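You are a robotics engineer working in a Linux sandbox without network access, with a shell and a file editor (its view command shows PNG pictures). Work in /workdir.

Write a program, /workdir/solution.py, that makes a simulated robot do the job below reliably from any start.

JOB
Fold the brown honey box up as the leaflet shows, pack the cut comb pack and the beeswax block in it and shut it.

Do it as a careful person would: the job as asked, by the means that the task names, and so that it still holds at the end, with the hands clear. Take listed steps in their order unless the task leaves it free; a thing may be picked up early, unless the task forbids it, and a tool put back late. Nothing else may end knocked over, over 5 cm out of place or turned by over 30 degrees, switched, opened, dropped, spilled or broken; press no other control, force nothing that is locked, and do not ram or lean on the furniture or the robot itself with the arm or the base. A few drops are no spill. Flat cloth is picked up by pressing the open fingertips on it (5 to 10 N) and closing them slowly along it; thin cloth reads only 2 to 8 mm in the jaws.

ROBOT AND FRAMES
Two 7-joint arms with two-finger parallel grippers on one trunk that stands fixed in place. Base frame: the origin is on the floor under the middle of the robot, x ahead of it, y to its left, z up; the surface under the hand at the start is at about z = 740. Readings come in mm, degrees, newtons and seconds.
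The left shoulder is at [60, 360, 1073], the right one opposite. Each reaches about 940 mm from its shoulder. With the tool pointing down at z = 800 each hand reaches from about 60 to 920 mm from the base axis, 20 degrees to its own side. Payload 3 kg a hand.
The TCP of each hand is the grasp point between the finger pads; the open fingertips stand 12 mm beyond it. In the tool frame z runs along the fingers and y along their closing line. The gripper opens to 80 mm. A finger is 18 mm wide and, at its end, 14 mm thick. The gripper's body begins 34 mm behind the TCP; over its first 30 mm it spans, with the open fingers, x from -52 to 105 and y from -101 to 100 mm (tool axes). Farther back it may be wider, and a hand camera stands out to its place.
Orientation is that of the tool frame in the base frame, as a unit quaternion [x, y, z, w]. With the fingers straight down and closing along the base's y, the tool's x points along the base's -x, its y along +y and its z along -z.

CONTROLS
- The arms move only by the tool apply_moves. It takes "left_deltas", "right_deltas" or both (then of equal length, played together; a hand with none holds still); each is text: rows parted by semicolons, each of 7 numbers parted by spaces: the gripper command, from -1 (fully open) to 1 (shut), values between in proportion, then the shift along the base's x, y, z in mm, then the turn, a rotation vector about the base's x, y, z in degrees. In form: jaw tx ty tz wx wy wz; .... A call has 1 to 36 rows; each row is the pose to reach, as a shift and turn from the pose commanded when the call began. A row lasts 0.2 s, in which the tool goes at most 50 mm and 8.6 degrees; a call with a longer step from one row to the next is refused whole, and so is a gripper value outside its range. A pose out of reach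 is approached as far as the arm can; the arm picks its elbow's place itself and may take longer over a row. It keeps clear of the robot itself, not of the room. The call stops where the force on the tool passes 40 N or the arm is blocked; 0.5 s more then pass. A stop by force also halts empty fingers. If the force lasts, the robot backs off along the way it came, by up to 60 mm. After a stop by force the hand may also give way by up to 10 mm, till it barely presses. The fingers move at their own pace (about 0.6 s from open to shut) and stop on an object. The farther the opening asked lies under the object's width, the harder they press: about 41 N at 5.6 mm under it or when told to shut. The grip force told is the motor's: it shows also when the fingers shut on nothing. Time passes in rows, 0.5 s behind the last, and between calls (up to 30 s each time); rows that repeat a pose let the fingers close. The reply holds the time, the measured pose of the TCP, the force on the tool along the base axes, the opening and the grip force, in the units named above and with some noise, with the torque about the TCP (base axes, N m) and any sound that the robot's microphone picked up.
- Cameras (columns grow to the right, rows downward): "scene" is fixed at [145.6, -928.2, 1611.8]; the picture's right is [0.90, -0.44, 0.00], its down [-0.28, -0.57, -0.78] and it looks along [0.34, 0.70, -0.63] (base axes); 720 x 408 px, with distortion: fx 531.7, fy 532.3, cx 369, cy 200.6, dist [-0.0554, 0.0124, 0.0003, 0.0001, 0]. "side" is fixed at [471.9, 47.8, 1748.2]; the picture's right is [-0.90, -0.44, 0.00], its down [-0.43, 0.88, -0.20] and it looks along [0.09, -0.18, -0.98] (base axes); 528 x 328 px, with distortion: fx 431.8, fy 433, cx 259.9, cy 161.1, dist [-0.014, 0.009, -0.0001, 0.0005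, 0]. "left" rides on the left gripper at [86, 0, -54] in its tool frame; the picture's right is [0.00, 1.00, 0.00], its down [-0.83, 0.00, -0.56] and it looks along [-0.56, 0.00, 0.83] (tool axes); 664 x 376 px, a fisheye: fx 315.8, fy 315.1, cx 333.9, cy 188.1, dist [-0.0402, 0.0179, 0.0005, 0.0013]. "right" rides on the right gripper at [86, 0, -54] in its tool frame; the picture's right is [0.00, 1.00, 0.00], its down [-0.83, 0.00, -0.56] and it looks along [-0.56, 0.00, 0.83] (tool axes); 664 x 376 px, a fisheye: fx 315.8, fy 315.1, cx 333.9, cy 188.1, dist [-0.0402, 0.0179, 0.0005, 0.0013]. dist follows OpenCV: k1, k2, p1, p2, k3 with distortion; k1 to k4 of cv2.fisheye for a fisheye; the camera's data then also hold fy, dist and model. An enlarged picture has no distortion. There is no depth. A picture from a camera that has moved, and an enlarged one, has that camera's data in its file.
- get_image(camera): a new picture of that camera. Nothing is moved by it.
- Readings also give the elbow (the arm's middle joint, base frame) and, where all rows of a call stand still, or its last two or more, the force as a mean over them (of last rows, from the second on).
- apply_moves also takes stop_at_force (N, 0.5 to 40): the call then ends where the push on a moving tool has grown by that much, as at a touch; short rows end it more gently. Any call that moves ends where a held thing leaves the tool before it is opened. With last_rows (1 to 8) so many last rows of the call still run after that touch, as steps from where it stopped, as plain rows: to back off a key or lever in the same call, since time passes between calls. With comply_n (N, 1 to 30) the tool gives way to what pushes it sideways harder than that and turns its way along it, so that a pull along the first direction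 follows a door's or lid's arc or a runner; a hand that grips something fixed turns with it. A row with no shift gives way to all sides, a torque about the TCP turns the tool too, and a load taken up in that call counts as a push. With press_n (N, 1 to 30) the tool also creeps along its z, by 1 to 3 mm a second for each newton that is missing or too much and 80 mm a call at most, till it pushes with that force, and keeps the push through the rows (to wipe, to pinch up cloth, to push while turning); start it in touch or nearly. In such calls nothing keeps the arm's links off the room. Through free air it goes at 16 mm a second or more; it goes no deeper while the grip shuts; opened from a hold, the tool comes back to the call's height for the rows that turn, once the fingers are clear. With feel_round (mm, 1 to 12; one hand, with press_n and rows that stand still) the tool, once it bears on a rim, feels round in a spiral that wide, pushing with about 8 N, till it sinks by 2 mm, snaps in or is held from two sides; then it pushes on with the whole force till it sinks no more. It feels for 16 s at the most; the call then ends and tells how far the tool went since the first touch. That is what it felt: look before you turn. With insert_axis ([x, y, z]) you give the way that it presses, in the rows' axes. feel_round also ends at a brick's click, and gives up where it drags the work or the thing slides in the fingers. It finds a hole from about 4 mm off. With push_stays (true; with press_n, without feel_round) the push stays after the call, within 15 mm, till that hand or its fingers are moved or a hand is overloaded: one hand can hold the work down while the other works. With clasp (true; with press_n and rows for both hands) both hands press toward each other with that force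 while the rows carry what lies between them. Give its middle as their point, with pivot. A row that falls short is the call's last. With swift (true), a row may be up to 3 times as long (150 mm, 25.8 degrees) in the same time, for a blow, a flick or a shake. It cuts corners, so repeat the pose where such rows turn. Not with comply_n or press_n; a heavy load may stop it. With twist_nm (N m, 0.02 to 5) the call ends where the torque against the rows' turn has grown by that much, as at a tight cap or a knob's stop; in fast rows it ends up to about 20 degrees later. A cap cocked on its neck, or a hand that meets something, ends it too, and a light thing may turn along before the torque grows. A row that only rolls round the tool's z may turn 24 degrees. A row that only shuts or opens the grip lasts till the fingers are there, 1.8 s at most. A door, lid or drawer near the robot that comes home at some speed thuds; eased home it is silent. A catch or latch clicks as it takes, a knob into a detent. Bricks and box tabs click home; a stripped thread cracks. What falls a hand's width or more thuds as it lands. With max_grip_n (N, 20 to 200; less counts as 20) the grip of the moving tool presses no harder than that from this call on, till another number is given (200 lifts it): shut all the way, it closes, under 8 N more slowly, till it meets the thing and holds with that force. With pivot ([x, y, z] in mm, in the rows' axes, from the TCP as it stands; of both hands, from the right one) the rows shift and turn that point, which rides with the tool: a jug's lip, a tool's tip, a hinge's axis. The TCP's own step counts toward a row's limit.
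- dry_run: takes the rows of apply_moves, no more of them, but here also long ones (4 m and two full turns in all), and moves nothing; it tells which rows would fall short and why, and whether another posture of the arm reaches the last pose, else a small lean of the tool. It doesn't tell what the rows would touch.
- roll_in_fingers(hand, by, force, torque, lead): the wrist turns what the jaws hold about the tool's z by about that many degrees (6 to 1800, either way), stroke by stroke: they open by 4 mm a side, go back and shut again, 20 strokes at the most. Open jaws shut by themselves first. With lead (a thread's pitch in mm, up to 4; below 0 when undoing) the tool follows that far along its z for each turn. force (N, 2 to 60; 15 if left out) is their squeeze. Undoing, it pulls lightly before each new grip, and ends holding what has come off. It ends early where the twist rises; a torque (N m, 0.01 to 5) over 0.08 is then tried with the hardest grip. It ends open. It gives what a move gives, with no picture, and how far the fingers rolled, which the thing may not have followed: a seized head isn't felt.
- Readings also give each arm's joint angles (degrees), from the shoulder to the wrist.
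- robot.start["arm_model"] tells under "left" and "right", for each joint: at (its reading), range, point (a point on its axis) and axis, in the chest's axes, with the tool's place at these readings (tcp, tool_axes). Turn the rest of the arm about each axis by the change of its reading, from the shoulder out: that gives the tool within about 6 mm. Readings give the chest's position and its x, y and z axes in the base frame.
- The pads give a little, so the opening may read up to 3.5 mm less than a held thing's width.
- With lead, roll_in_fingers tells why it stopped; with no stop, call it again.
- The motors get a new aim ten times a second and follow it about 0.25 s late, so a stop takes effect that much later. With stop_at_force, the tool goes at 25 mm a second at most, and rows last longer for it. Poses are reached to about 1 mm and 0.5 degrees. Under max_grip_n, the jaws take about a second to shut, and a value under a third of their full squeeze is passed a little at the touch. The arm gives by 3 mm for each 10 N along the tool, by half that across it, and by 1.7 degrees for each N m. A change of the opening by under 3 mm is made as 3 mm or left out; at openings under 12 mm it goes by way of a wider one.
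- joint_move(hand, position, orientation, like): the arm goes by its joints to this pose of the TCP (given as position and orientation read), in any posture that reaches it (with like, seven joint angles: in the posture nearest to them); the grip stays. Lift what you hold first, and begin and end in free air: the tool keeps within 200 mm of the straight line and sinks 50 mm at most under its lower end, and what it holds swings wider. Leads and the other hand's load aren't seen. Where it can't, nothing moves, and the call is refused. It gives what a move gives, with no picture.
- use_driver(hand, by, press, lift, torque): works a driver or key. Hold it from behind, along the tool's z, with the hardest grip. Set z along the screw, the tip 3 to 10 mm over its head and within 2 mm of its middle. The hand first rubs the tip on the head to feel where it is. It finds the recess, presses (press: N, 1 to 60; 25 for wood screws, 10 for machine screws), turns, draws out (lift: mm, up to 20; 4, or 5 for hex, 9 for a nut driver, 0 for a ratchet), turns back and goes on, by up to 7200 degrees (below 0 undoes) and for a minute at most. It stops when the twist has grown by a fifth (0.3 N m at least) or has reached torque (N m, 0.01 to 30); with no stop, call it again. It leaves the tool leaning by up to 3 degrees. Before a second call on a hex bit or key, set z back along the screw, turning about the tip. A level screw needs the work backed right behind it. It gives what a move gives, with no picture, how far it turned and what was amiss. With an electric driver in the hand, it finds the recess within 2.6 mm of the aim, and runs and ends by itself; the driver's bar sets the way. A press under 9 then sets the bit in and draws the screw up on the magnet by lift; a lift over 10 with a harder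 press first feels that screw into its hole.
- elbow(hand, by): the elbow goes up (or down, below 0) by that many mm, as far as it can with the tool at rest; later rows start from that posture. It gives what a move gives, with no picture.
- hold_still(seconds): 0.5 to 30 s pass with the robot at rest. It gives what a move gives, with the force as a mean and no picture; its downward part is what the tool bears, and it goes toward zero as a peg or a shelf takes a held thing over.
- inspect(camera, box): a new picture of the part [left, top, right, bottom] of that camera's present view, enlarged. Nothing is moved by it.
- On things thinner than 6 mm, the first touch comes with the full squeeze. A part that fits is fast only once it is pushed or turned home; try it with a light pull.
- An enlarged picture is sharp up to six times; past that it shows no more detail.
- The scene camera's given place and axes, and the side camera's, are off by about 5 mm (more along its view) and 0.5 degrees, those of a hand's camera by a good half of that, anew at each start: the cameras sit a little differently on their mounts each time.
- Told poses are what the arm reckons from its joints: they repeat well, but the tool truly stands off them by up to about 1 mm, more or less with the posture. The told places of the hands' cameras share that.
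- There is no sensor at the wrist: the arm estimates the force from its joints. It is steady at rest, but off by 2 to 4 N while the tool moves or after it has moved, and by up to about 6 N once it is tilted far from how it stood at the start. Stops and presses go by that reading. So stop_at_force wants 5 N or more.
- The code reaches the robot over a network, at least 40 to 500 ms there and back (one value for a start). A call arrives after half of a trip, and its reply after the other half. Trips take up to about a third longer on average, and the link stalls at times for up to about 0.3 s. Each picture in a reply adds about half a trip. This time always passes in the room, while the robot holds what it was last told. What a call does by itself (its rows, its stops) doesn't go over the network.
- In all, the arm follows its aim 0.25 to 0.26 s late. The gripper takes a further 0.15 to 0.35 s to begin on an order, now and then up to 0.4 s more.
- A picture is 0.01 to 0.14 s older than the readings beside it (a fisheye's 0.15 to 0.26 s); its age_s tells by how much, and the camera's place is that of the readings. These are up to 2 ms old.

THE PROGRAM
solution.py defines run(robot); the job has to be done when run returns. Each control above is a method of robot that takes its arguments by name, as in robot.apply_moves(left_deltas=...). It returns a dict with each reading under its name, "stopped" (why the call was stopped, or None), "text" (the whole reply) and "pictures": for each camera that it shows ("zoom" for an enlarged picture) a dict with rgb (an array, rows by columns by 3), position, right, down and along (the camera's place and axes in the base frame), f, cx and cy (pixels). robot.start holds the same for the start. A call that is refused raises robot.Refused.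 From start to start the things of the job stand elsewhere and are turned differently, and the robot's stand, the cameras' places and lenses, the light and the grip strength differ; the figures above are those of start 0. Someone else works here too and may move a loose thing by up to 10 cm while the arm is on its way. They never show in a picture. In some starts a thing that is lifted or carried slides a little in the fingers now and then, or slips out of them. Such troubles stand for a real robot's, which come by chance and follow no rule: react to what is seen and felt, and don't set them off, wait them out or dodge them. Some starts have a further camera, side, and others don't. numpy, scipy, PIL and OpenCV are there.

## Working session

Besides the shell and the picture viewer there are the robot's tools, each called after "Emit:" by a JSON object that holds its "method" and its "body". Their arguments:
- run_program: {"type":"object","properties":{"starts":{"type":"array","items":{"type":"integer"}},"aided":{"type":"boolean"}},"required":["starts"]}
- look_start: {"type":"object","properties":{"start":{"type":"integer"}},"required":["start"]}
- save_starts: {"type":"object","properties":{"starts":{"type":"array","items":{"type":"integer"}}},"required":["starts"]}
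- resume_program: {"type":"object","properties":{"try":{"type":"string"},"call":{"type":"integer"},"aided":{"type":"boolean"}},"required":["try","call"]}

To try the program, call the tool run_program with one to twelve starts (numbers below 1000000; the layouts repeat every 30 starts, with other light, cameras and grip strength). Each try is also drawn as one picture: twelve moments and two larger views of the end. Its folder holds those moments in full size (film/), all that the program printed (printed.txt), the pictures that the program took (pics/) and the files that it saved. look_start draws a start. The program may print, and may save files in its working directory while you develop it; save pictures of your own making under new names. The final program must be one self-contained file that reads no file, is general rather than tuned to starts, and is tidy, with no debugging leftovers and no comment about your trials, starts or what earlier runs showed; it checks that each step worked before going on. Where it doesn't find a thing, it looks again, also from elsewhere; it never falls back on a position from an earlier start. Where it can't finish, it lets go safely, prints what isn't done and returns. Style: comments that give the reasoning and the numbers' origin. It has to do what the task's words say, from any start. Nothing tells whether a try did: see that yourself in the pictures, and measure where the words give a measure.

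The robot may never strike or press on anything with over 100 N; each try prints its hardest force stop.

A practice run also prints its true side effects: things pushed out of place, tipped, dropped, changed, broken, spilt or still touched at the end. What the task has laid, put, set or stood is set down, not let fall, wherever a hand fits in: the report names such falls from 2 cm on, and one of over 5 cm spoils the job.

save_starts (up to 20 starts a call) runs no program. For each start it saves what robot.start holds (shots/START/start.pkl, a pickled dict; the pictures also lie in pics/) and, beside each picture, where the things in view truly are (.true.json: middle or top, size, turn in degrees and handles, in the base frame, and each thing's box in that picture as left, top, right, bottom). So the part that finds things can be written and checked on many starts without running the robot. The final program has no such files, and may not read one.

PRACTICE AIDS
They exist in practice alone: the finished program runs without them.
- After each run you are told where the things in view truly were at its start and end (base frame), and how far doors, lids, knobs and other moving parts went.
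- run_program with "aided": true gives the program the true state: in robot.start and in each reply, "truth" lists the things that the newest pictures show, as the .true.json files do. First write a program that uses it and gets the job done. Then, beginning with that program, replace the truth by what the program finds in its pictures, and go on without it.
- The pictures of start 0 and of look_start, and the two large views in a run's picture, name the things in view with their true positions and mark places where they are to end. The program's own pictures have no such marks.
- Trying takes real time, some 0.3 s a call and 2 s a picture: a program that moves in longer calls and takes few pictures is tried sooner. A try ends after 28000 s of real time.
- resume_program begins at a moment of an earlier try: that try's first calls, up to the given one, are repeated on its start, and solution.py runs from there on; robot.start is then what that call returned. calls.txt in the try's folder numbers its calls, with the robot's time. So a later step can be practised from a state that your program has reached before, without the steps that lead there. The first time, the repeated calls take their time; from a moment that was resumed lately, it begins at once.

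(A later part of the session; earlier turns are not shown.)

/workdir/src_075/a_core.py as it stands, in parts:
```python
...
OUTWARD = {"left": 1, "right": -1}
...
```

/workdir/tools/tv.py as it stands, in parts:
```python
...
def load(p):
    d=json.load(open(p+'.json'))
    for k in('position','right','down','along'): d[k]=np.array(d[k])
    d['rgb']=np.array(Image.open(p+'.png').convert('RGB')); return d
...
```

```bash
cd /workdir && cat src/d_fold.py
```

```text
# ---------------------------------------------------------------------------------------------- folding

def spring_back(angle):
    """Where a crease comes to rest after it was held at an angle for some seconds (measured on this card)."""
    return 0.6 * (angle - 14) + 5


class Crease:
    """A crease lying on the table, and the hand poses that curl the panel beyond it up.

    No finger gets under flat card. So the inner finger pins the card some way back from the crease, the outer
    pad grips the panel's cut edge by friction, and the hand rolls about the inner finger while it closes."""

    def __init__(self, name, box, x, y, outward, azimuth, width):
        self.name, self.hinge, self.outward, self.width = name, box.point(x, y), box.vector(*outward), width
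        self.upright = box.tool(azimuth)
        # Seen from well behind the crease, each degree moves the panel's edge by most of a millimetre.
        self.lookout = viewpoint(self.hinge - 140 * self.outward, box.yaw + azimuth, 260, -5)

    def tips(self, out, z, gap):
        """Upright hand with the outer pad that far out from the crease."""
        return self.hinge + (out - gap / 2) * self.outward + (z + TIP) * UP, self.upright, gap

    def pose(self, roll, gap, back, z, asked=None):
        """Hand rolled about the inner fingertip's outer edge, which stands back from the crease at height z."""
        rolled = turn(np.cross(self.outward, UP), roll)
        pivot = self.hinge - back * self.outward + z * UP
        return (pivot + rolled @ ((FINGER + gap / 2) * self.outward + TIP * UP), rolled @ self.upright,
                gap if asked is None else asked)

    def gap_at(self, angle, roll, back):
        """The opening at which the outer pad just touches the panel's edge."""
        return np.dot([self.width, CARD / 2], cs(angle - roll)) + back * cs(roll)[0] - FINGER

    def curl(self, first, last, back, most_roll):
        """(angle, roll, gap) along a stroke. The edge keeps its spot on the pad until the roll reaches its limit,
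        then slides up it; once the panel has passed the finger's direction, the fingertip pushes on its face."""
        spot = max(self.width * cs(first)[1] - 1, 0)
        for angle in steps(first, last, 3):
            if angle > 90 + most_roll:
                cos, sin = cs(angle)
                radius = back * cs(most_roll)[1]
                x, z = back + radius * cos + CARD / 2 * sin, radius * sin - CARD / 2 * (cos + 1)
                yield angle, np.degrees(np.arctan2(z, x)), np.hypot(x, z) - FINGER
            else:
                roll = most_roll if angle >= 100 else min(most_roll, brentq(
                    lambda r: self.width * cs(angle - r)[1] - back * cs(r)[1] - spot, -20, 60))
                yield angle, roll, self.gap_at(angle, roll, back)


PIN_Z = -8.0    # aimed height of the pinning finger: 11 mm under the card's top, which gives 20 to 25 N


class Folder(Porter):
    """The folds of the leaflet."""

    def bite(self, hand, crease, angle, back):
        """Pins the card and squeezes the panel's edge with 8 to 16 N. Returns the opening asked and the roll."""
        gap = crease.gap_at(angle, 0, back)
        # The outer tip skims the table, the inner one hovers, and the pad nudges the card into line.
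        # Fingers that slide while they press would set off the force stop.
        skim = -np.degrees(6.5 / (gap + 2 * FINGER))
        self.move(hand, crease.tips(45, 110, gap), *(crease.pose(skim, gap, back - 5, z) for z in (50, 12)))
        self.move(hand, crease.pose(skim, gap, back - 5, 5.3), mm=1.2)
        crease.hinge = crease.hinge - 3.5 * crease.outward
        self.move(hand, crease.pose(skim, gap, back, 5.3), mm=1.5)
        roll = -np.degrees(1.45 / gap) if angle < 4 else 0.4       # keeps the pad down past a flat edge
        landing = crease.pose(roll, gap, back, 0.5)
        # An arm that presses down creeps some 2 mm away from its shoulder. The pad has to keep leaning on the edge.
        creep = 2.2 * crease.outward[:2] @ cs(bearing(hand, crease.hinge))
        crease.hinge = crease.hinge - max(1.3 + creep, 0) * crease.outward
        self.move(hand, landing, crease.pose(roll, gap, back, PIN_Z + 2), mm=1.5)
        crease.hinge = crease.hinge + np.clip((self.arms.push(hand) - 18) * GIVE, -2, 3) * UP
        self.move(hand, crease.pose(roll, gap, back, PIN_Z), mm=1.5)
        enough = min(8 + 2 * self.bites[crease.name], 12) if angle < 4 else 8     # harder each time a flat edge has got away
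        self.bites[crease.name] += 1
        for asked in gap - 3.1 * np.arange(1, 4):       # the jaws' least step; a longer one tears the pinning finger loose
            self.move(hand, crease.pose(roll, gap, back, PIN_Z, asked), max_grip_n=20)
            if self.arms.grip(hand) > enough:
                break
        return asked, roll

    def stroke(self, hand, crease, angle, last, back, most_roll, hold=3):
        """Curls a panel from its present angle up to last, holds it there and lets it spring back."""
        if angle < 60:
            asked, first_roll = self.bite(hand, crease, angle, back)
        else:   # a standing panel is simply pushed over
            self.move(hand, crease.tips(40, 110, 70), crease.pose(0, 70, back, 70),
                      *(crease.pose(20, 62, back, z) for z in (20, 6)))
            self.move(hand, crease.pose(20, 62, back, -5), mm=1.5)
            asked, first_roll, angle = 62, 0, min(angle, 80)
        path = list(crease.curl(angle, last, back, most_roll))
        forth = []
        for reached, roll, gap in path:
            wanted = gap - np.interp(reached, [40, 90], [5.5, 1.5])     # less squeeze once the edge has to slide
            z = PIN_Z - np.interp(roll, [0, 6], [0, 1.5]) + np.interp(reached, [30, 60], [0, 2.5])
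            forth.append(crease.pose(roll + first_roll * np.clip(1 - roll / 5, 0, 1), gap, back, z,
                                     asked if reached < 25 and gap > path[0][2] - 1.5 else min(asked, wanted)))
        self.move(hand, *forth)
        self.wait(hold)
        if last > 90:   # let go while bent this far, the panel would fling the whole card along
            self.move(hand, *(crease.pose(max(roll, 20), gap, back, -5)
                              for reached, roll, gap in path[::-2] if reached > spring_back(last) - 8))
        end = self.arms.aim[hand]
        self.move(hand, shifted(end, 18 * UP), mm=3, max_grip_n=200)
        self.move(hand, shifted(end, 50 * UP + 12 * crease.outward, 80), crease.tips(45, 110, 80))

    # Step 2: the sides.

    def side_crease(self, sign, azimuth):
        return Crease(SIDE_NAMES[sign] + " side", self.box, sign * HALF_X, 0, (sign, 0), azimuth, WALL)

    def lift_side(self, sign, azimuth=-90):
        """Curls a side up until its edge stands above the pads, so that the fingers can close on it."""
        name = SIDE_NAMES[sign] + " side"

        def recheck():
            self.look("right", [self.side_crease(sign, azimuth).lookout], name)

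        def act():
            # From flat the pad holds only the edge's lowest millimetres, so a short stroke comes first.
            last, back, hold = (32, 30, 0.5) if self.state[name] < 6 else (75, 44, 3)
            self.stroke("right", self.side_crease(sign, azimuth), self.state[name], last, back, 31, hold)
            self.state[name] = spring_back(last)
            recheck()

        recheck()
        self.fold(f"lifting the {name}", lambda: self.state[name] > 32, act, recheck, tries=9)

    def slide(self, sign, azimuth, places=()):
        """Shuts the fingers on a raised side, which sets it upright, and slides the box by it through some places."""
        name = SIDE_NAMES[sign] + " side"
        crease = self.side_crease(sign, azimuth)
        low = 3.8 if self.state[name] < 70 else 10      # the outer finger has to get under a side that still leans
        self.move("right", crease.tips(42, 100, 80), crease.tips(42, low + 5, 80))
        self.move("right", crease.tips(42, low, 80), mm=1.5)
        self.move("right", *2 * [crease.tips(2, low, 0)], max_grip_n=20)
        if not 1.5 < self.arms.gap("right") < 6:
            raise Trouble("the side is not between the fingers")
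        self.move("right", crease.tips(2, low + 3, 0), mm=1.5)      # so that the inner finger does not drag the card on opening
        if places:
            self.move("right", *(place.tip(sign * (HALF_X + 2), 0, low + 3, azimuth) for place in places), mm=25, laden=True)
            self.state.update(x=places[-1].origin[0], y=places[-1].origin[1], yaw=places[-1].yaw)
        self.move("right", shifted(self.arms.aim["right"], 0, gap=80), max_grip_n=200)
        self.move("right", shifted(self.arms.aim["right"], 90 * UP))
        self.state[name] = max(self.state[name], spring_back(90))
        self.look("right", [self.side_crease(sign, azimuth).lookout], name)

    def in_place(self, distance, angle):
        return np.linalg.norm(self.box.origin - self.work.origin) < distance and abs(wrap(self.box.yaw)) < angle

    def bring_blank(self):
        """Raises one side and slides the blank by it to the work place, lid to the left."""
        sign = min((1, -1), key=lambda s: self.box.point(s * HALF_X, 0) @ [1, 0.3, 0])    # away from the leaflet
        name = SIDE_NAMES[sign] + " side"

        def grip_azimuth():
            # A turn beyond the wrist's range begins with the hand the other way round and takes two grips.
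            return -90 if -125 < wrap(self.box.yaw) < 105 else 90 - 360 * (wrap(self.box.yaw) > 0)

        def act():
            azimuth = grip_azimuth()
            self.lift_side(sign, azimuth)
            yaw, middle = wrap(self.box.yaw), self.box.point(0, MIDDLE)[:2]
            last_yaw = 0 if azimuth == -90 else yaw - 75 * np.sign(yaw)
            end = self.work.point(0, MIDDLE)[:2]
            swing_x = min(end[0], self.far - SWEEP - 25) if abs(yaw) > 10 else end[0]
            stations = [(min(swing_x, middle[0]), middle[1], yaw), (swing_x, end[1], yaw),
                        *((swing_x, end[1], angle) for angle in steps(yaw, last_yaw, 6))]
            if last_yaw == 0:
                stations.append((*end, 0))
            self.slide(sign, azimuth, [Frame(*Frame(*station).point(0, -MIDDLE)[:2], station[2]) for station in stations])

        self.rest(*HANDS)
        self.repeat("bringing the blank to the work place", lambda: self.in_place(20, 6), act,
                    lambda: self.look("right", [self.side_crease(sign, grip_azimuth()).lookout], name), tries=5)

    def keep_in_place(self):
        """Every fold nudges the box. Once it has strayed, it is slid back by a standing side. True if that was done."""
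        standing = [sign for sign, side in SIDE_NAMES.items() if self.state[side + " side"] > 70]
        if not standing or self.in_place(25, 8):
            return False
        self.rest(*HANDS)
        self.slide(standing[0], -90, [self.work])
        self.rest("right")
        return True

    def fold(self, goal, done, act, recheck, tries):
        """Repeats a fold until it is done, each time with the box at the work place."""
        def attempt():
            if self.keep_in_place():
                recheck()
            act()

        self.repeat(goal, done, attempt, recheck, tries)

    def fold_sides(self):
        for sign in sorted(SIDE_NAMES, key=lambda s: -self.state[SIDE_NAMES[s] + " side"]):     # the raised one first
            self.fold_side(sign)

    def fold_side(self, sign):
        """Bends a side far over the bottom, so that it springs back to upright."""
        name = SIDE_NAMES[sign] + " side"
        last = 160

        def act():
            nonlocal last
            if self.state[name] < 45:
                self.lift_side(sign)
                self.slide(sign, -90)
            crease = self.side_crease(sign, -90)

            def pushing(angle):     # the fingertip on the side's outer face, 35 mm from the crease
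                cos, sin = cs(angle)
                return crease.tips(35 * cos + CARD / 2 * sin, 35 * sin + CARD / 2 * (1 - cos), 60)

            self.move("right", crease.tips(42, 100, 60))
            self.hold_down("left", 150)
            self.move("right", crease.tips(42, 12, 60))
            self.move("right", *(crease.tips(out, z, 60) for out, z in ((28, 20), (15, 29), (2, 35))),
                      *map(pushing, steps(90, last, 4)), mm=5)
            self.wait(5)
            self.move("right", *map(pushing, steps(last, 85, 10)), crease.tips(20, 35, 60), crease.tips(20, 70, 60), mm=8)
            self.lift_off("left")
            self.state[name] = 88
            for ear in ("front ear", "back ear"):   # they meet the flat walls and are bent back a little
                self.state[f"{SIDE_NAMES[sign]} {ear}"] = -10
            self.look_over("right", 10, name)
            last = min(172, last + (90 - self.state[name]) / 0.6)

        self.rest(*HANDS)
        self.fold(f"folding the {name}", lambda: self.state[name] > 84, act, lambda: self.look_over("right", 10, name), tries=5)

    # Step 3: the ears.

    def sweep_ear(self, end, sign, first, last):
        """Pushes an ear of one end (-1 front, 1 back) in from the angle first and holds it at last."""
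        hand, length = ("right", 56) if end < 0 else ("left", 49)

        def pushing(angle):
            cos, sin = cs(angle)
            if angle <= 90:
                # With the pad's corner, low down: a push high up would tip the side and wedge the ear on the card.
                radius = length - 20
                x, z, gap = 77 - radius * sin + CARD / 2 * cos - 22, 7, 44
            else:   # with the back of the shut fingers, which are 20 mm thick at the ear's top
                radius = length - np.interp(angle, [91, 120], [28, 16])
                x, z, gap = np.interp(angle, [90, 150], [79, 82]) - radius * sin + CARD / 2 * cos - 20, 16, 0
            y = EAR_Y + radius * cos + CARD / 2 * sin + CORNER + 0.5
            return self.box.tip(sign * x, end * y, z, 90 * OUTWARD[hand], gap=gap)

        self.move(hand, *(shifted(pushing(first), z * UP, 44) for z in (60, 4)), mm=25)
        self.move(hand, *map(pushing, (first, *steps(first, 90, 15), 91, 105, 120, 132, last)), mm=5)
        self.wait(4)
        # Back along the arc: rising with the ear still pressing on them, the fingers would pull the side open.
        clear = shifted(pushing(91), self.box.vector(0, end * 9))
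        self.move(hand, *map(pushing, (132, 120, 105)), clear, shifted(clear, 50 * UP), mm=10)

    def fold_ears(self, end):
        """Sweeps both ears of one end in, while the other hand pins the other end."""
        hand, holder, part = ("right", "left", "front ear") if end < 0 else ("left", "right", "back ear")
        names = {sign: f"{side} {part}" for sign, side in SIDE_NAMES.items()}
        swept = set()

        def folded(name):   # an ear over flat card hardly shows, so the picture alone does not count
            return name in swept and self.state[name] > 65

        def recheck():
            self.look_over(hand, 10 * end, *names.values())

        def act():
            self.move(hand, self.box.tip(0, end * 100, 120, 90 * OUTWARD[hand], gap=44))
            self.hold_down(holder, -end * 130)
            for sign, name in names.items():
                if not folded(name):
                    self.sweep_ear(end, sign, min(self.state[name], -10) - 22, 145)
                    self.state[name] = spring_back(145)
                    swept.add(name)
            self.lift_off(holder)
            recheck()

        recheck()
        self.fold(f"folding the {part}s", lambda: all(map(folded, names.values())), act, recheck, tries=4)

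    # Steps 4 and 5: the double front wall.

    def lift_front_edge(self):
        """Raises the far end of the front wall for a finger to get under. The pinning finger stands between the ears."""
        def crease():
            return Crease("inner wall", self.box, 0, ROLL_Y, (0, -1), -180, 45)

        def recheck():
            self.look("right", [crease().lookout], "inner wall")

        def act():
            angle = self.state["inner wall"]
            self.stroke("right", crease(), angle if angle > 4 else 0, 60, 38, 31)
            self.state["inner wall"] = spring_back(55)
            recheck()

        recheck()
        self.fold("lifting the front edge", lambda: self.state["inner wall"] > 20, act, recheck, tries=7)

    def raise_front(self):
        """Gets under the front edge with the shut fingers and sweeps the wall up and its end over the ears.

        The fingers go in low, close to the double crease; pushed near its edge, the inner wall would give instead."""
        box = self.box

        def pushing(y, z, lean):
            return box.tip(0, y, z, -90, lean, 0, corner=-1)

        self.move("right", pushing(-170, 90, 10), pushing(-170, 14, 20), mm=25)
        self.holder = "left"
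        self.move("left", *(box.tip(0, 39, z, 90, 18, 50) for z in (80, 13)), mm=25)   # both lean, or the wrists would meet
        self.move("left", box.tip(0, 39, -3, 90, 18), mm=1.3)
        self.move("right", *(pushing(*step) for step in (
            (-155, 11, 22), (-141, 12, 24), (-129, 17, 26), (-119, 26, 30), (-108, 38, 30), (-88, 55, 28), (-62, 64, 25),
            (-42, 63, 26), (-29, 57, 26), (-22, 48, 26))), mm=5)
        self.wait(6)
        self.move("right", pushing(-35, 70, 28), pushing(-80, 90, 22), pushing(-120, 100, 10), mm=8)
        self.lift_off("left", 85)
        self.state.update({"front wall": 60, "wall top": 26, "inner wall": 28})

    def lock_front(self):
        """Rolls the inner wall down between the fingers and presses its tabs into the slots."""
        box = self.box

        def pinch(y, z, tilt, gap, asked=None, lean=0):
            # y and z place the lower edge of the pad inside the box; tilt leans the hand back over the outer one.
            rotation = turn(box.vector(1, 0), tilt) @ box.tool(-180, lean)
            middle = box.point(0, *([y, z] - gap / 2 * cs(tilt)))
            return middle - TIP * rotation[:, 2], rotation, gap if asked is None else asked

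        self.move("right", pinch(-110, 130, 0, 40))
        self.hold_down("left", 160)
        # The outer pad goes low and stands the wall up before the inner one turns the wall's end down over the ears.
        self.move("right", pinch(-105, 64, 40, 40))
        self.move("right", *(pinch(*step) for step in ((-70, 64, 40, 40), (-50, 63, 40, 40), (-35, 61, 40, 40))), mm=4)
        for step in ((-29, 56, 29, 40), (-26, 49, 20, 40), (-25, 42, 17, 40), (-26, 33, 13, 40), (-30, 25, 8, 34),
                     (-36, 19, 5, 28), (-45, 14, 2, 19), (-50, 17, 0, 13)):
            self.move("right", pinch(*step), mm=3)
        self.state.update({"front wall": 90, "wall top": 82, "inner wall": 98})
        # Leaning sideways brings the palm onto the wall's top, while the pads keep the tabs over their slots.
        self.move("right", pinch(-50, 17, 0, 13, lean=-20), deg=4)
        for z in (12, 10, 8, 6):
            self.move("right", pinch(-50, z, 0, 13, lean=-20), mm=1)
            if self.arms.push("right") > 12:
                break
        position, rotation, _ = pinch(-53.3, z, 0, 9.5, lean=-20)
        self.move("right", (position, rotation, 0), max_grip_n=20)
        # The pads' friction would take up a straight push. Rolling about them levers the palm down instead.
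        for roll in range(2, 22, 2):
            position = position + np.clip((self.arms.push("right") - 21) * GIVE, -0.7, 2) * UP
            self.move("right", (position, turn(box.vector(0, 1), roll) @ rotation, 0), deg=1)
            if self.arms.clicks >= 2:   # takes the strain off first, or the box jumps when the pads let go
                self.move("right", (position + 2 * UP, turn(box.vector(0, 1), max(roll - 6, 0)) @ rotation, 0), deg=1)
                break
        self.move("right", shifted(self.arms.aim["right"], 0, gap=20), max_grip_n=200)
        self.move("right", pinch(-43, 27, 0, 30, lean=-30), pinch(-43, 90, 0, 30), mm=10)
        self.lift_off("left")

    def seat_front(self):
        """The tabs click about 1 mm before they are fully down. The fingertips press them home, one over each."""
        def pressing(z):
            return self.box.tip(0, -57, z, -90, gap=68)

        self.move("right", pressing(110), pressing(51))
        for z in (38, 36, 34.5, 33.5):      # arm and card together give 1 mm for every 2.3 N
            self.move("right", pressing(z), mm=1)
            if self.arms.push("right") > 27:
                break
        self.wait(2)
        self.move("right", pressing(52), mm=3)
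        self.lift_off("right")
        self.state.update({"wall top": 87, "inner wall": 92})

    def fold_front(self):
        seated = False

        def locked():   # each of the two tabs clicks as it takes
            return self.arms.clicks >= 2 and self.state["front wall"] > 84

        def recheck():
            self.look_over("right", -20, "front wall")
            if self.state["front wall"] < 80 and self.state["wall top"] > 60:   # the wall has unrolled again
                self.state.update({"wall top": 35, "inner wall": 65})
                recheck()

        def act():
            nonlocal seated
            if locked():
                self.seat_front()
                seated = True
            elif self.state["front wall"] < 40:
                self.raise_front()
            else:
                self.lock_front()
            recheck()

        self.lift_front_edge()
        recheck()
        self.arms.clicks = 0
        self.fold("locking the front wall", lambda: seated and locked(), act, recheck, tries=9)
```

```bash
cd /workdir && cat src/e_shut.py
```

```text
# ---------------------------------------------------------------------------------------------- lid and packing

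class Packer(Folder):
    """Raises the lid, packs the goods and shuts the box."""

    def front_hold(self, z, tipped=0):
        """The right fingertips over the front wall, the hand leaning well away from the lid's path.
        The box may be tipped forward about its front edge."""
        y, z = [-HALF_Y - CARD / 2, 0] + 3.5 * cs(tipped) + z * cs(90 + tipped)
        return self.box.tip(0, y, z, -90, 44, 40, corner=1)

    def hold_front(self):
        """Pins the box with about 12 N on the front wall, whose top is 46 mm high."""
        self.holder = "right"
        self.move("right", self.front_hold(100), self.front_hold(51))
        self.move("right", self.front_hold(41), mm=1.3)
        self.wait(1.5)
        if self.arms.pose("right")[0][2] - self.arms.aim["right"][0][2] < 8 * GIVE:
            raise Trouble("the fingers have slipped off the front wall")

    def side_hold(self, z, tipped=0, gap=None):
        """The right fingers astride the right side, 28 mm before its middle and leaning away from the lid's path."""
        y, z = [-HALF_Y - CARD / 2, 0] + 35 * cs(tipped) + z * cs(90 + tipped)
        return self.box.tip(HALF_X, y, z, -90, 20 + tipped, gap, corner=1)

    def hold_side(self):
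        """Grips the box by a side. That is firmer than pinning it, but folded wings would strike the hand there."""
        self.holder = "right"
        self.move("right", self.side_hold(100, gap=30), self.side_hold(55))
        self.move("right", self.side_hold(22), mm=6)
        self.move("right", *2 * [self.side_hold(22, gap=0)], max_grip_n=20)
        if not 1.5 < self.arms.gap("right") < 6:
            raise Trouble("the side is not between the fingers")

    def let_go(self):
        """The right hand leaves the box and measures it."""
        self.move("right", shifted(self.arms.aim["right"], 0, 40), max_grip_n=200)
        self.move("right", shifted(self.arms.aim["right"], 65 * UP), mm=15)
        self.look_at_lid()

    def look_at_lid(self):
        self.look_over("right", 80, "back wall", "lid")

    def lid_angle(self):
        """The angle between the lid and the table behind the box."""
        return self.state["back wall"] + self.state["lid"]

    def behind_lid(self, y, z, lean):
        return self.box.tip(0, y, z, 90, lean, 0, corner=-1)

    def pushing_lid(self, wall, lid):
        """The shut left fingers on the lid's outside, with the back wall and the lid creased by these angles.

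        The wrist leans back as far as its camera clears the table, and the fingertips keep near enough to the
        lid's far edge for the palm, 46 mm behind them, not to catch the flap."""
        angle = wall + lid
        hinge, along, outside = [HALF_Y, CARD / 2] + WALL * cs(wall), cs(angle), cs(angle - 90)
        height = (hinge + 80 * along)[1]
        lean = min(np.interp(angle, [110, 145], [50, 40]), 22 + np.degrees(np.arcsin(min(height - 6, 123) / 123)))
        skew = angle + lean - 90        # between the fingers and the lid
        if self.state["flap"] < 45:     # a flat flap lengthens the lid; the fingertips stay on it, as they catch in its crease
            tip = hinge + (LID + FLAP) * along - 22 * cs(max(angle, 90 - lean))
        elif skew < 0:  # the lid's far edge rides on the fingers' back; the flap rests at 73 degrees
            tip = hinge + LID * along - min(22, 41 - FLAP * cs(skew + 73)[0]) * cs(90 - lean)
        else:           # the nearer the hinge they push, the more it is the back wall that gives
            back = min(np.interp(skew, [0, 17, 46, 60], [22, 32, 48, 70]), np.interp(angle, [110, 135], [70, 43]))
            tip = hinge + (LID - back) * along
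            if skew > 90:       # past square, their other edge is the one that touches
                tip += 2 * CORNER * cs(skew - 90)[1] * outside
        return self.behind_lid(*(tip + CARD / 2 * outside), lean)

    def push_lid(self, last):
        """Pins the box and pushes the lid up from behind until it stands at last degrees to the table.

        The back wall takes most of the turn until it meets the ears. Returns the way the hand went."""
        first, lid = max(self.lid_angle(), 22), self.state["lid"]
        wall = first - lid
        path = [self.pushing_lid(wall - 8, lid)]
        for angle in steps(first - 1, last, 5):
            raised = min(90, wall + 0.85 * (angle - first))
            path.append(self.pushing_lid(raised, angle - raised))
        behind = shifted(path[0], self.box.vector(0, 55))
        self.move("left", self.behind_lid(290, 160, 25))
        holding, z = self.front_hold, 41
        if self.state["flap"] < 45:     # the back wall's crease is still stiff enough to tip a pinned box
            holding, z = self.side_hold, 22
            self.hold_side()
        elif first < 135:       # beyond that the flap hangs over the front wall, and the push is a downward one
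            self.hold_front()
        # The fingers get under a lid that stands at 22 degrees. One that lies lower is lifted by tipping the box.
        tipping = [holding(z, angle) for angle in np.linspace(0, 0.75 * (first - self.lid_angle()), 6)]
        if self.lid_angle() < 22:
            self.move("right", *tipping, mm=1)
        self.move("left", behind, mm=25)
        self.move("left", path[0], mm=10)
        if self.lid_angle() < 22:
            self.move("right", *tipping[::-1], mm=1)
        if self.holder:     # some 10 N more, against the crease's moment
            self.move("right", holding(z - 4.5), mm=1.3)
        self.move("left", *path[1:], mm=5)
        return [behind] + path

    # Step 6: the back wall.

    def square_back_ears(self):
        """An ear that rests at under 80 degrees sticks out over the back wall, which then jams under its edge.
        Now that the front wall holds the sides up, the ears can be bent far enough to rest square."""
        waiting = list(SIDE_NAMES)

        def act():
            self.move("left", self.box.tip(0, 100, 120, 90, gap=44))
            self.hold_front()
            while waiting:
                self.sweep_ear(1, waiting[0], 45, 148)
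                self.state[SIDE_NAMES[waiting.pop(0)] + " back ear"] = spring_back(152)
            self.move("left", self.box.tip(0, 160, 140, 90))
            self.let_go()

        self.fold("squaring the back ears", lambda: not waiting, act, self.look_at_lid, tries=4)

    def fold_back_wall(self, last):
        """Stands the back wall against the ears; it springs back to half way.
        The lid is pushed to last degrees, as its own crease gives by 10 to 15 degrees meanwhile."""
        def act():
            path = self.push_lid(min(last + self.state["lid"], 130))
            self.wait(2)
            self.move("left", *path[::-1], mm=12)
            self.move("left", self.behind_lid(290, 160, 20))
            self.state["back wall"] = spring_back(80)
            self.let_go()

        self.fold("raising the back wall", lambda: self.state["back wall"] > 35, act, self.look_at_lid, tries=5)

    # Step 7: the lid's wings and flap.

    def lay_lid_back(self):
        """Swings the lid back onto the table, which then backs it while its wings and flap are creased."""
        def laying(angle):      # leaning forward at first keeps the hand's camera clear of the lid's far end
            y, z = [HALF_Y, CARD / 2] + 88 * cs(angle) + CARD / 2 * cs(angle + 90)
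            return self.box.tip(0, y, z, 90, -max(angle - 10, 0) / 2, 40, corner=1)

        def act():
            first = self.lid_angle() + 10
            self.move("left", shifted(laying(first), 140 * UP, 40))
            self.hold_front()
            self.move("left", laying(first), mm=20)
            self.move("left", *map(laying, steps(first, 5, 5)), mm=4)
            self.move("left", laying(-2), mm=1.3)
            self.wait(8)
            self.move("left", *map(laying, steps(-2, 25, 5)), shifted(laying(25), 80 * UP), mm=8)
            self.state.update({"back wall": 7, "lid": 0})
            self.let_go()

        self.fold("laying the lid back", lambda: self.lid_angle() < 16, act, self.look_at_lid, tries=4)

    def fold_lid_part(self, name):
        """Creases a wing or the flap, with the lid lying on the table.

        A wing must come to rest about square to enter the box. The flap must rest well short of square, at about
        73 degrees, so that it bears on the front wall and holds the lid down."""
        least, last, most = (57, 124, 124) if name == "flap" else (86, 155, 164)

        def crease():
            if name == "flap":
                return Crease(name, self.box, 0, FLAP_Y, (0, 1), 180, FLAP)
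            sign = 1 if name == "right wing" else -1
            return Crease(name, self.box, sign * WING_X, 172, (sign, 0), 90, 35)

        def recheck():
            self.look("left", [crease().lookout], name)

        def act():
            nonlocal last
            angle = self.state[name]
            if angle < 12:
                self.stroke("left", crease(), angle if angle > 5 else 0, 42, 34, 30, 0.5)
                self.state[name] = spring_back(42)
                recheck()
                return
            # On the wings the hand stays close and flat, or its body would push the other wing down.
            self.stroke("left", crease(), angle, last, *((52, 30) if name == "flap" else (46, 26)), hold=4)
            self.state[name] = spring_back(last + 4)
            last = most
            recheck()

        recheck()
        self.fold(f"folding the {name}", lambda: self.state[name] > least, act, recheck, tries=9)

    def fold_lid(self):
        self.lay_lid_back()
        for name in ("right wing", "left wing", "right wing", "flap"):      # folding one wing may press the other back
            self.fold_lid_part(name)
        self.look_at_lid()
        self.fold_back_wall(108)

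    # Packing, and step 8.

    def look_inside(self):
        """Notes which of the goods lie in the box, and at which X and Y."""
        view = self.view("right", viewpoint(self.box.point(0, 10), self.box.yaw - 90, 260, -20))
        self.match([view], [])
        found = {name: find_block(name, [view], CARD) for name in GOODS}
        spots = {name: self.box.local(place.origin)[:2] for name, place in found.items() if place}
        self.packed = {name: spot for name, spot in spots.items() if np.all(np.abs(spot) < [HALF_X, HALF_Y])}

    def put_in(self, name, place, x, z):
        """Takes one of the goods over the front wall and lets go at X = x with the fingertips at height z."""
        place = self.grasp("right", name, place)
        box = self.box
        low, high = GRIP_Z + 12, GRIP_Z + 52
        # It leaves the parking row square. After a slip it may lie anywhere, and close to the box it has to rise first.
        row_end = Frame(place.origin[0], max(place.origin[1], PARK_Y + 110), place.yaw)
        height = low if box.local(place.origin)[1] < -115 else high
        self.carry("right", name, place.tip(0, 0, height, 0), row_end.tip(0, 0, height, 0), box.tip(x, -150, height, -90))
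        self.carry("right", name, box.tip(x, -125, high, -90), box.tip(x, 4, high, -90), mm=25)
        self.carry("right", name, box.tip(x, 4, z + 5, -90), mm=6)
        self.move("right", box.tip(x, 4, z, -90), mm=1.5)
        self.move("right", box.tip(x, 4, z, -90, gap=self.arms.gap("right") + 4), max_grip_n=200)
        self.move("right", box.tip(x, 4, 60, -90), mm=6)

    def pack(self, name, place, x, z):
        def recheck():
            nonlocal place
            self.look_inside()
            if name not in self.packed:
                place = self.locate(name)
                self.rest(*HANDS)

        def act():
            self.put_in(name, place, x, z)
            recheck()

        self.repeat(f"packing the {name}", lambda: name in self.packed, act, recheck, tries=4)

    def push_comb(self):
        """The shut fingers slide the comb pack to X = -38, which leaves a gap at the side for the lid's wing."""
        y = self.packed.get("comb pack", (0, 4))[1]

        def pushing(x, z):
            return self.box.tip(x, y, z, -90, gap=0)

        self.move("right", pushing(38, 90), pushing(38, 60))
        self.move("right", pushing(38, 12), mm=8)
        self.move("right", pushing(4, 12), mm=3)
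        self.move("right", pushing(12, 14), pushing(12, 100), mm=15)
        self.look_inside()

    def pack_goods(self, places):
        """Both lie lengthwise along Y. The walls leave the fingers no room to set the comb down far to the side,
        so it is pushed there; the wax is let go with the fingertips just over the comb, 12 mm above the bottom."""
        self.keep_in_place()
        self.pack("comb pack", places["comb pack"], -15, GRIP_Z + CARD + 0.5)
        self.repeat("pushing the comb pack aside", lambda: "comb pack" in self.packed and self.packed["comb pack"][0] < -32,
                    self.push_comb, self.look_inside)
        self.pack("wax block", places["wax block"], 21, CARD + GOODS["comb pack"][2] + 1)

    def tuck_flap(self):
        """Step 8. The left hand swings the lid over while the right one bends the flap in behind the front wall."""
        def guiding(y, z, lean=30):
            return self.box.tip(0, y, z, -90, lean, 40, corner=-1)

        def tucking(lid, flap, radius=25):
            # The fingertips' edge on the flap's outside, never so low that the fingers meet the front wall.
            y, z = ([HALF_Y, CARD / 2 + WALL] + LID * cs(90 + lid)
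                    + radius * cs(90 + lid + flap) + CARD / 2 * cs(lid + flap))
            return guiding(y, max(z, 54.5))

        self.push_lid(145)
        if self.holder:
            self.move("right", self.front_hold(50), guiding(-85, 64, 44), mm=4)
        self.move("right", guiding(-88, 92), mm=4 if self.holder else 20)
        self.holder = None
        self.move("left", self.pushing_lid(90, 63), mm=2)
        self.state.update({"back wall": 88, "lid": 65})
        self.move("right", *(tucking(63, flap) for flap in (42, 60, 75, 90, 106)), mm=2)
        down = ((67, 25), (71, 25), (74, 21), (77, 16))
        self.move_both({"left": [self.pushing_lid(90, lid) for lid, _ in down],
                        "right": [tucking(lid, 104, radius) for lid, radius in down]}, mm=1.5)
        self.move("right", guiding(-80, 58), mm=3)
        self.move("right", guiding(-110, 110), mm=15)

    def press_lid(self):
        """Presses the lid home and gives its creases time to set."""
        for lid in (82, 86, 89, 92, 95):
            self.move("left", self.pushing_lid(90, lid), mm=2)
            if self.arms.push("left") > 18:
                break
        self.wait(10)
        self.move("left", shifted(self.arms.aim["left"], 10 * UP), mm=2)
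        self.move("left", shifted(self.arms.aim["left"], self.box.vector(0, 40, 60)), mm=15)
        self.state.update({"back wall": 88, "lid": 92, "flap": 87})

    def shut(self):
        """Only the flap's friction behind the front wall keeps the lid down, so a lid that stays down is tucked in."""
        def recheck():
            self.rest(*HANDS)
            self.look("right", [viewpoint(self.box.point(0, 30), self.box.yaw - 90, 300, -12),
                                viewpoint(self.box.point(0, 20, 20), self.box.yaw - 170, 280, 12)], "back wall", "lid")
            self.rest(*HANDS)

        def act():
            if self.lid_angle() < 165:
                self.tuck_flap()
            else:
                self.move("left", *(shifted(self.pushing_lid(90, 72), z * UP, 0) for z in (80, 10)), mm=20)
            self.press_lid()
            recheck()

        self.look_at_lid()
        self.repeat("shutting the lid", lambda: self.lid_angle() > 175, act, recheck, tries=4)


def run(robot):
    job = Packer(robot)
    places = {}

    def set_up():
        job.survey()
        for name, offset in (("wax block", 65), ("comb pack", -65)):
            places[name] = job.park(name, job.work.origin[0] + offset)
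        job.bring_blank()

    def fold_ears():
        job.fold_ears(1)
        job.fold_ears(-1)

    def fold_back():
        job.square_back_ears()
        job.fold_back_wall(102)     # the flat flap lengthens the lid; any farther, and the wrists would meet

    plan = [("clear the work place", set_up), ("fold the sides up", job.fold_sides), ("fold the ears in", fold_ears),
            ("roll and lock the front wall", job.fold_front), ("raise the back wall", fold_back),
            ("fold the wings and the flap", job.fold_lid), ("pack the goods", lambda: job.pack_goods(places)),
            ("shut the lid", job.shut)]
    try:
        while plan:
            plan[0][1]()
            plan.pop(0)
        print("The box is folded, packed and shut.")
    except Trouble as trouble:
        print(f"Stopped: {trouble}. Not done: {', '.join(name for name, _ in plan)}.")
    try:
        job.withdraw()
    except Trouble as trouble:
        print(f"The hands could not be drawn clear: {trouble}.")
```

```bash
cd /workdir && ls runs/075_start100 runs/075_start100/* | head -80; cat runs/075_start100/printed.txt; tail -40 runs/075_start100/calls.txt | cut -c1-260
```

```text
runs/075_start100/calls.txt
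runs/075_start100/film.png
runs/075_start100/printed.txt
runs/075_start100/solution.py

runs/075_start100:
calls.txt
film
film.png
pics
printed.txt
solution.py

runs/075_start100/film:
00_0s.png
01_13s.png
02_33s.png
03_46s.png
04_58s.png
05_77s.png
06_88s.png
07_110s.png
08_124s.png
09_141s.png
10_170s.png
11_180s.png

runs/075_start100/pics:
000_left.json
000_left.png
000_right.json
000_right.png
000_scene.json
000_scene.png
000_side.json
000_side.png
002_left.json
002_left.png
003_right.json
003_right.png
008_left.json
008_left.png
011_left.json
011_left.png
013_left.json
013_left.png
017_right.json
017_right.png
020_right.json
020_right.png
022_right.json
022_right.png
027_left.json
027_left.png
028_right.json
028_right.png
032_right.json
032_right.png
042_right.json
042_right.png
045_left.json
045_left.png
046_right.json
046_right.png
051_left.json
051_left.png
061_left.json
061_left.png
065_right.json
065_right.png
075_right.json
075_right.png
081_right.json
081_right.png
095_right.json
095_right.png
lifting the left side: right hand out of reach, approached as far as the arm can: row 4 (row 4: the arm is stretched; short by 5.0 mm and 0.0 degrees)
bringing the blank to the work place: right hand out of reach, approached as far as the arm can: row 19 (row 19: the arm is stretched; short by 6.0 mm and 0.0 degrees)
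Stopped: right hand out of reach, approached as far as the arm can: row 19 (row 19: the arm is stretched; short by 5.0 mm and 0.0 degrees). Not done: clear the work place, fold the sides up, fold the ears in, roll and lock the front wall, raise the back wall, fold the wings and the flap, pack the goods, shut the lid.
53 88.3 s apply_moves
54 91.0 s apply_moves
55 92.8 s apply_moves
56 96.6 s apply_moves
57 98.0 s apply_moves
58 99.3 s apply_moves
59 100.9 s apply_moves
60 101.1 s get_image
61 103.0 s apply_moves
62 105.0 s joint_move
63 109.8 s apply_moves
64 110.0 s get_image
65 112.8 s apply_moves
66 114.6 s apply_moves
67 116.4 s apply_moves
68 118.5 s apply_moves
69 119.5 s apply_moves
70 121.0 s apply_moves
71 123.9 s apply_moves
72 125.0 s hold_still
73 126.8 s apply_moves
74 128.2 s apply_moves
75 130.1 s apply_moves
76 130.2 s get_image
77 132.9 s apply_moves
78 134.8 s apply_moves
79 136.6 s apply_moves
80 138.4 s apply_moves
81 139.5 s apply_moves
82 140.8 s apply_moves
83 145.7 s apply_moves
84 149.3 s hold_still
85 151.1 s apply_moves
86 152.8 s apply_moves
87 154.8 s apply_moves
88 160.0 s apply_moves
89 164.7 s apply_moves
90 169.8 s apply_moves
91 174.6 s apply_moves
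92 179.8 s apply_moves
```

View /workdir/runs/075_start100/film.png

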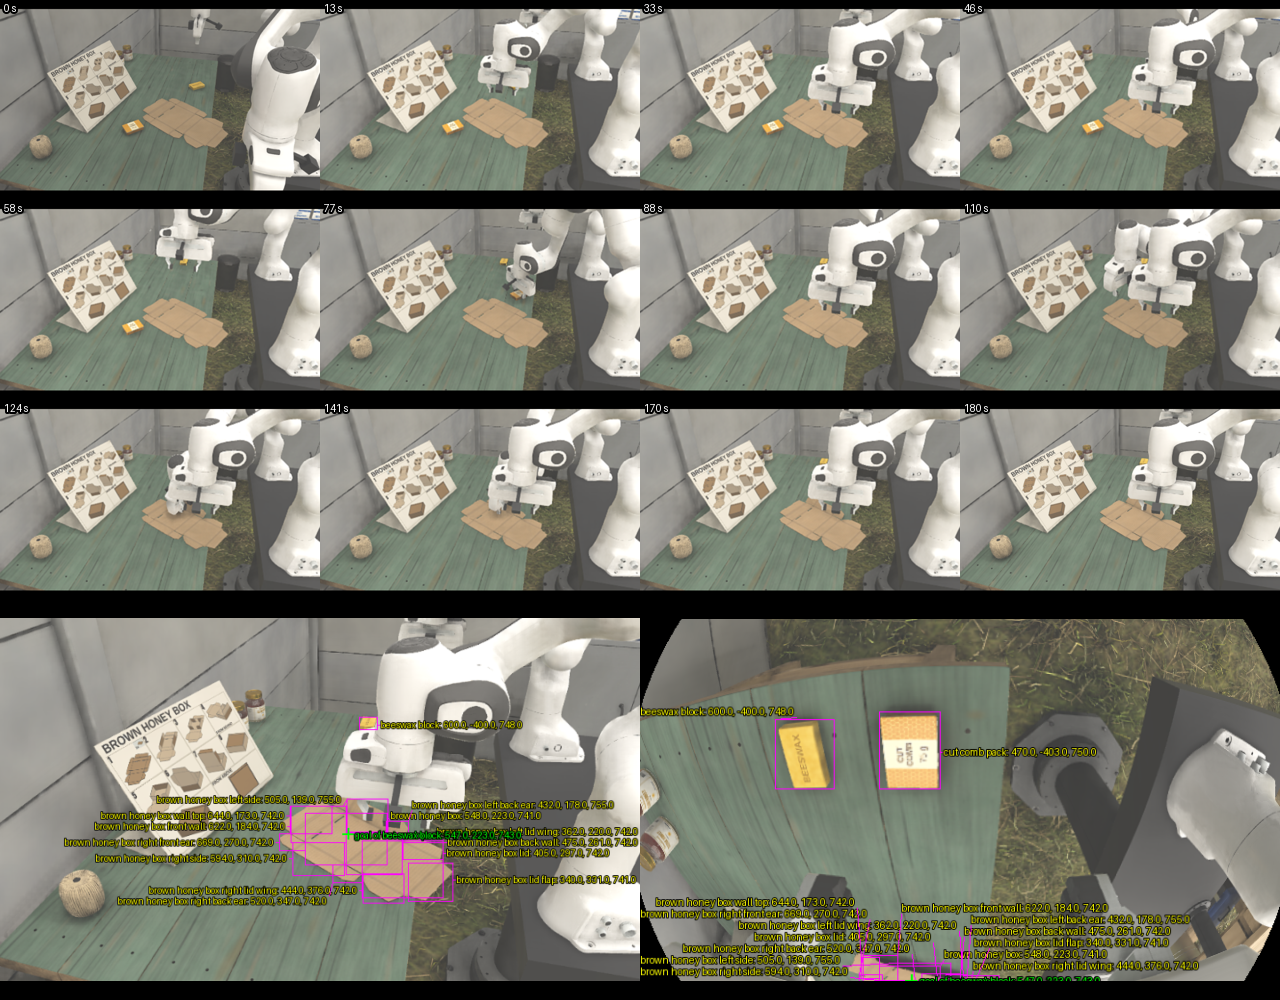

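```bash
cd /workdir; ls shots | head -50; cat mkd; ls dev tools
```

```text
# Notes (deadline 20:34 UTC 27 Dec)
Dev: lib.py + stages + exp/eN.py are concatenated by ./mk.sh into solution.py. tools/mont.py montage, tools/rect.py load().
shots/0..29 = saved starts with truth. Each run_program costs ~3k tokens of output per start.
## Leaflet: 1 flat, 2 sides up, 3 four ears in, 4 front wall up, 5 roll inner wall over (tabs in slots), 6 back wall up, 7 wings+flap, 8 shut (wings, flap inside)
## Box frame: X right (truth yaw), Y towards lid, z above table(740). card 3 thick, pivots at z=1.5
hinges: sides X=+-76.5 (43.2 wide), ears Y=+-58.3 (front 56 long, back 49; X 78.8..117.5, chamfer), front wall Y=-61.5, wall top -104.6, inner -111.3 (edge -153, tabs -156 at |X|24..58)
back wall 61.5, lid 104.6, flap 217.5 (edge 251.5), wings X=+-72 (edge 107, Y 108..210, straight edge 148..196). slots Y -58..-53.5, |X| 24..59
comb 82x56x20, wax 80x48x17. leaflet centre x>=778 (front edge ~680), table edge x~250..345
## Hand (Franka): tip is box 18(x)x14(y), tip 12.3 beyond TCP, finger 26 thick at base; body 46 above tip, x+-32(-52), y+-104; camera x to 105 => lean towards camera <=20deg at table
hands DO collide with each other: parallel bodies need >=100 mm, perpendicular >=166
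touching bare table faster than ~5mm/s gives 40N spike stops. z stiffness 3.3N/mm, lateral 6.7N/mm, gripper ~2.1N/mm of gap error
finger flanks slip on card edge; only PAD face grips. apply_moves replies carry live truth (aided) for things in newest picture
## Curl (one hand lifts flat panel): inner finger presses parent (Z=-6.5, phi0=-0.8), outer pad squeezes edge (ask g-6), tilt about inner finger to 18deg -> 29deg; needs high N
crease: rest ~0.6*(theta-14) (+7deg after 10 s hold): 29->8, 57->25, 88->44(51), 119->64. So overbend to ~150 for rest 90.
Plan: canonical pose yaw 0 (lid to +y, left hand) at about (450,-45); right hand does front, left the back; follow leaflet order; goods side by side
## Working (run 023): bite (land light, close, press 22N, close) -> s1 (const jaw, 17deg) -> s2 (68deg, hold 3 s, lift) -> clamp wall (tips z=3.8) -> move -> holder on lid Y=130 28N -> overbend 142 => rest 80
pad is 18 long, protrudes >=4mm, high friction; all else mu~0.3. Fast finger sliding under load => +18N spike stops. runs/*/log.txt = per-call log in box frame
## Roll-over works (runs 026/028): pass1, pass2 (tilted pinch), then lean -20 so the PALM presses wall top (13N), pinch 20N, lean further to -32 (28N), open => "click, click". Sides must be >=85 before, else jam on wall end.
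resume 028_start5 call 162 = tray locked
0
1
10
11
12
13
14
15
16
17
18
19
2
20
21
22
23
24
25
26
27
28
29
3
4
5
6
7
8
9
#!/bin/bash
cat src/[a-e]_*.py dev/log.py "$@" > solution.py
dev:
g1.py
log.py
mock.py
smoke.py

tools:
bitestat.py
bitestat2.py
bitestat3.py
colors.py
earstat.py
ed.py
fing.py
geom.py
lg.sh
mkresume.py
mkresume2.py
mont.py
ortho.py
rect.py
sum.py
summ.py
t_far.py
t_find.py
t_inside.py
t_lid.py
t_match.py
t_match_sum.py
t_near.py
t_scale.py
t_shade.py
tv.py
```

```bash
cd /workdir && cat > tools/t_reach.py <<'EOF'
import json, sys, glob, pickle
import numpy as np
sys.path.insert(0, '/workdir')
src = ''.join(open(f).read() for f in sorted(glob.glob('/workdir/src/[a-e]_*.py')))
exec(src)
def wrist(hand, wp):
    return np.linalg.norm(wp[0] - 210 * wp[1][:, 2] - [60, 360 * OUTWARD[hand], 1073])
def truth(n):
    out = {}
    for f in glob.glob(f'/workdir/shots/{n}/pics/*.true.json') + glob.glob(f'/workdir/shots/{n}/*.true.json'):
        d = json.load(open(f))
        for t in (d if isinstance(d, list) else d.get('things', [])):
            out[t['name']] = t
    return out
if __name__ == '__main__':
    t = truth(0)
    print(list(t)[:30]); print(t['brown honey box'])
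EOF
python3 tools/t_reach.py; ls shots/0 shots/0/pics
```

```text
['brown honey box', 'cut comb pack', 'brown honey box inside', 'beeswax block', 'brown honey box left side', 'brown honey box left back ear', 'brown honey box right side', 'brown honey box right front ear', 'brown honey box left front ear', 'brown honey box right back ear', 'brown honey box left lid wing', 'brown honey box back wall', 'brown honey box front wall', 'brown honey box wall top', 'brown honey box right lid wing', 'brown honey box inner wall']
{'name': 'brown honey box', 'centre': [515.0, -39.0, 741.0], 'size': [153.0, 123.0, 3.0], 'yaw': -77.0, 'tilt': 0, 'foot_top_z': [740.0, 743.0], 'box': [69, 34, 218, 176]}
shots/0:
pics
start.pkl

shots/0/pics:
000_left.json
000_left.png
000_left.true.json
000_right.json
000_right.png
000_right.true.json
000_scene.json
000_scene.png
000_scene.true.json
000_side.json
000_side.png
000_side.true.json
```

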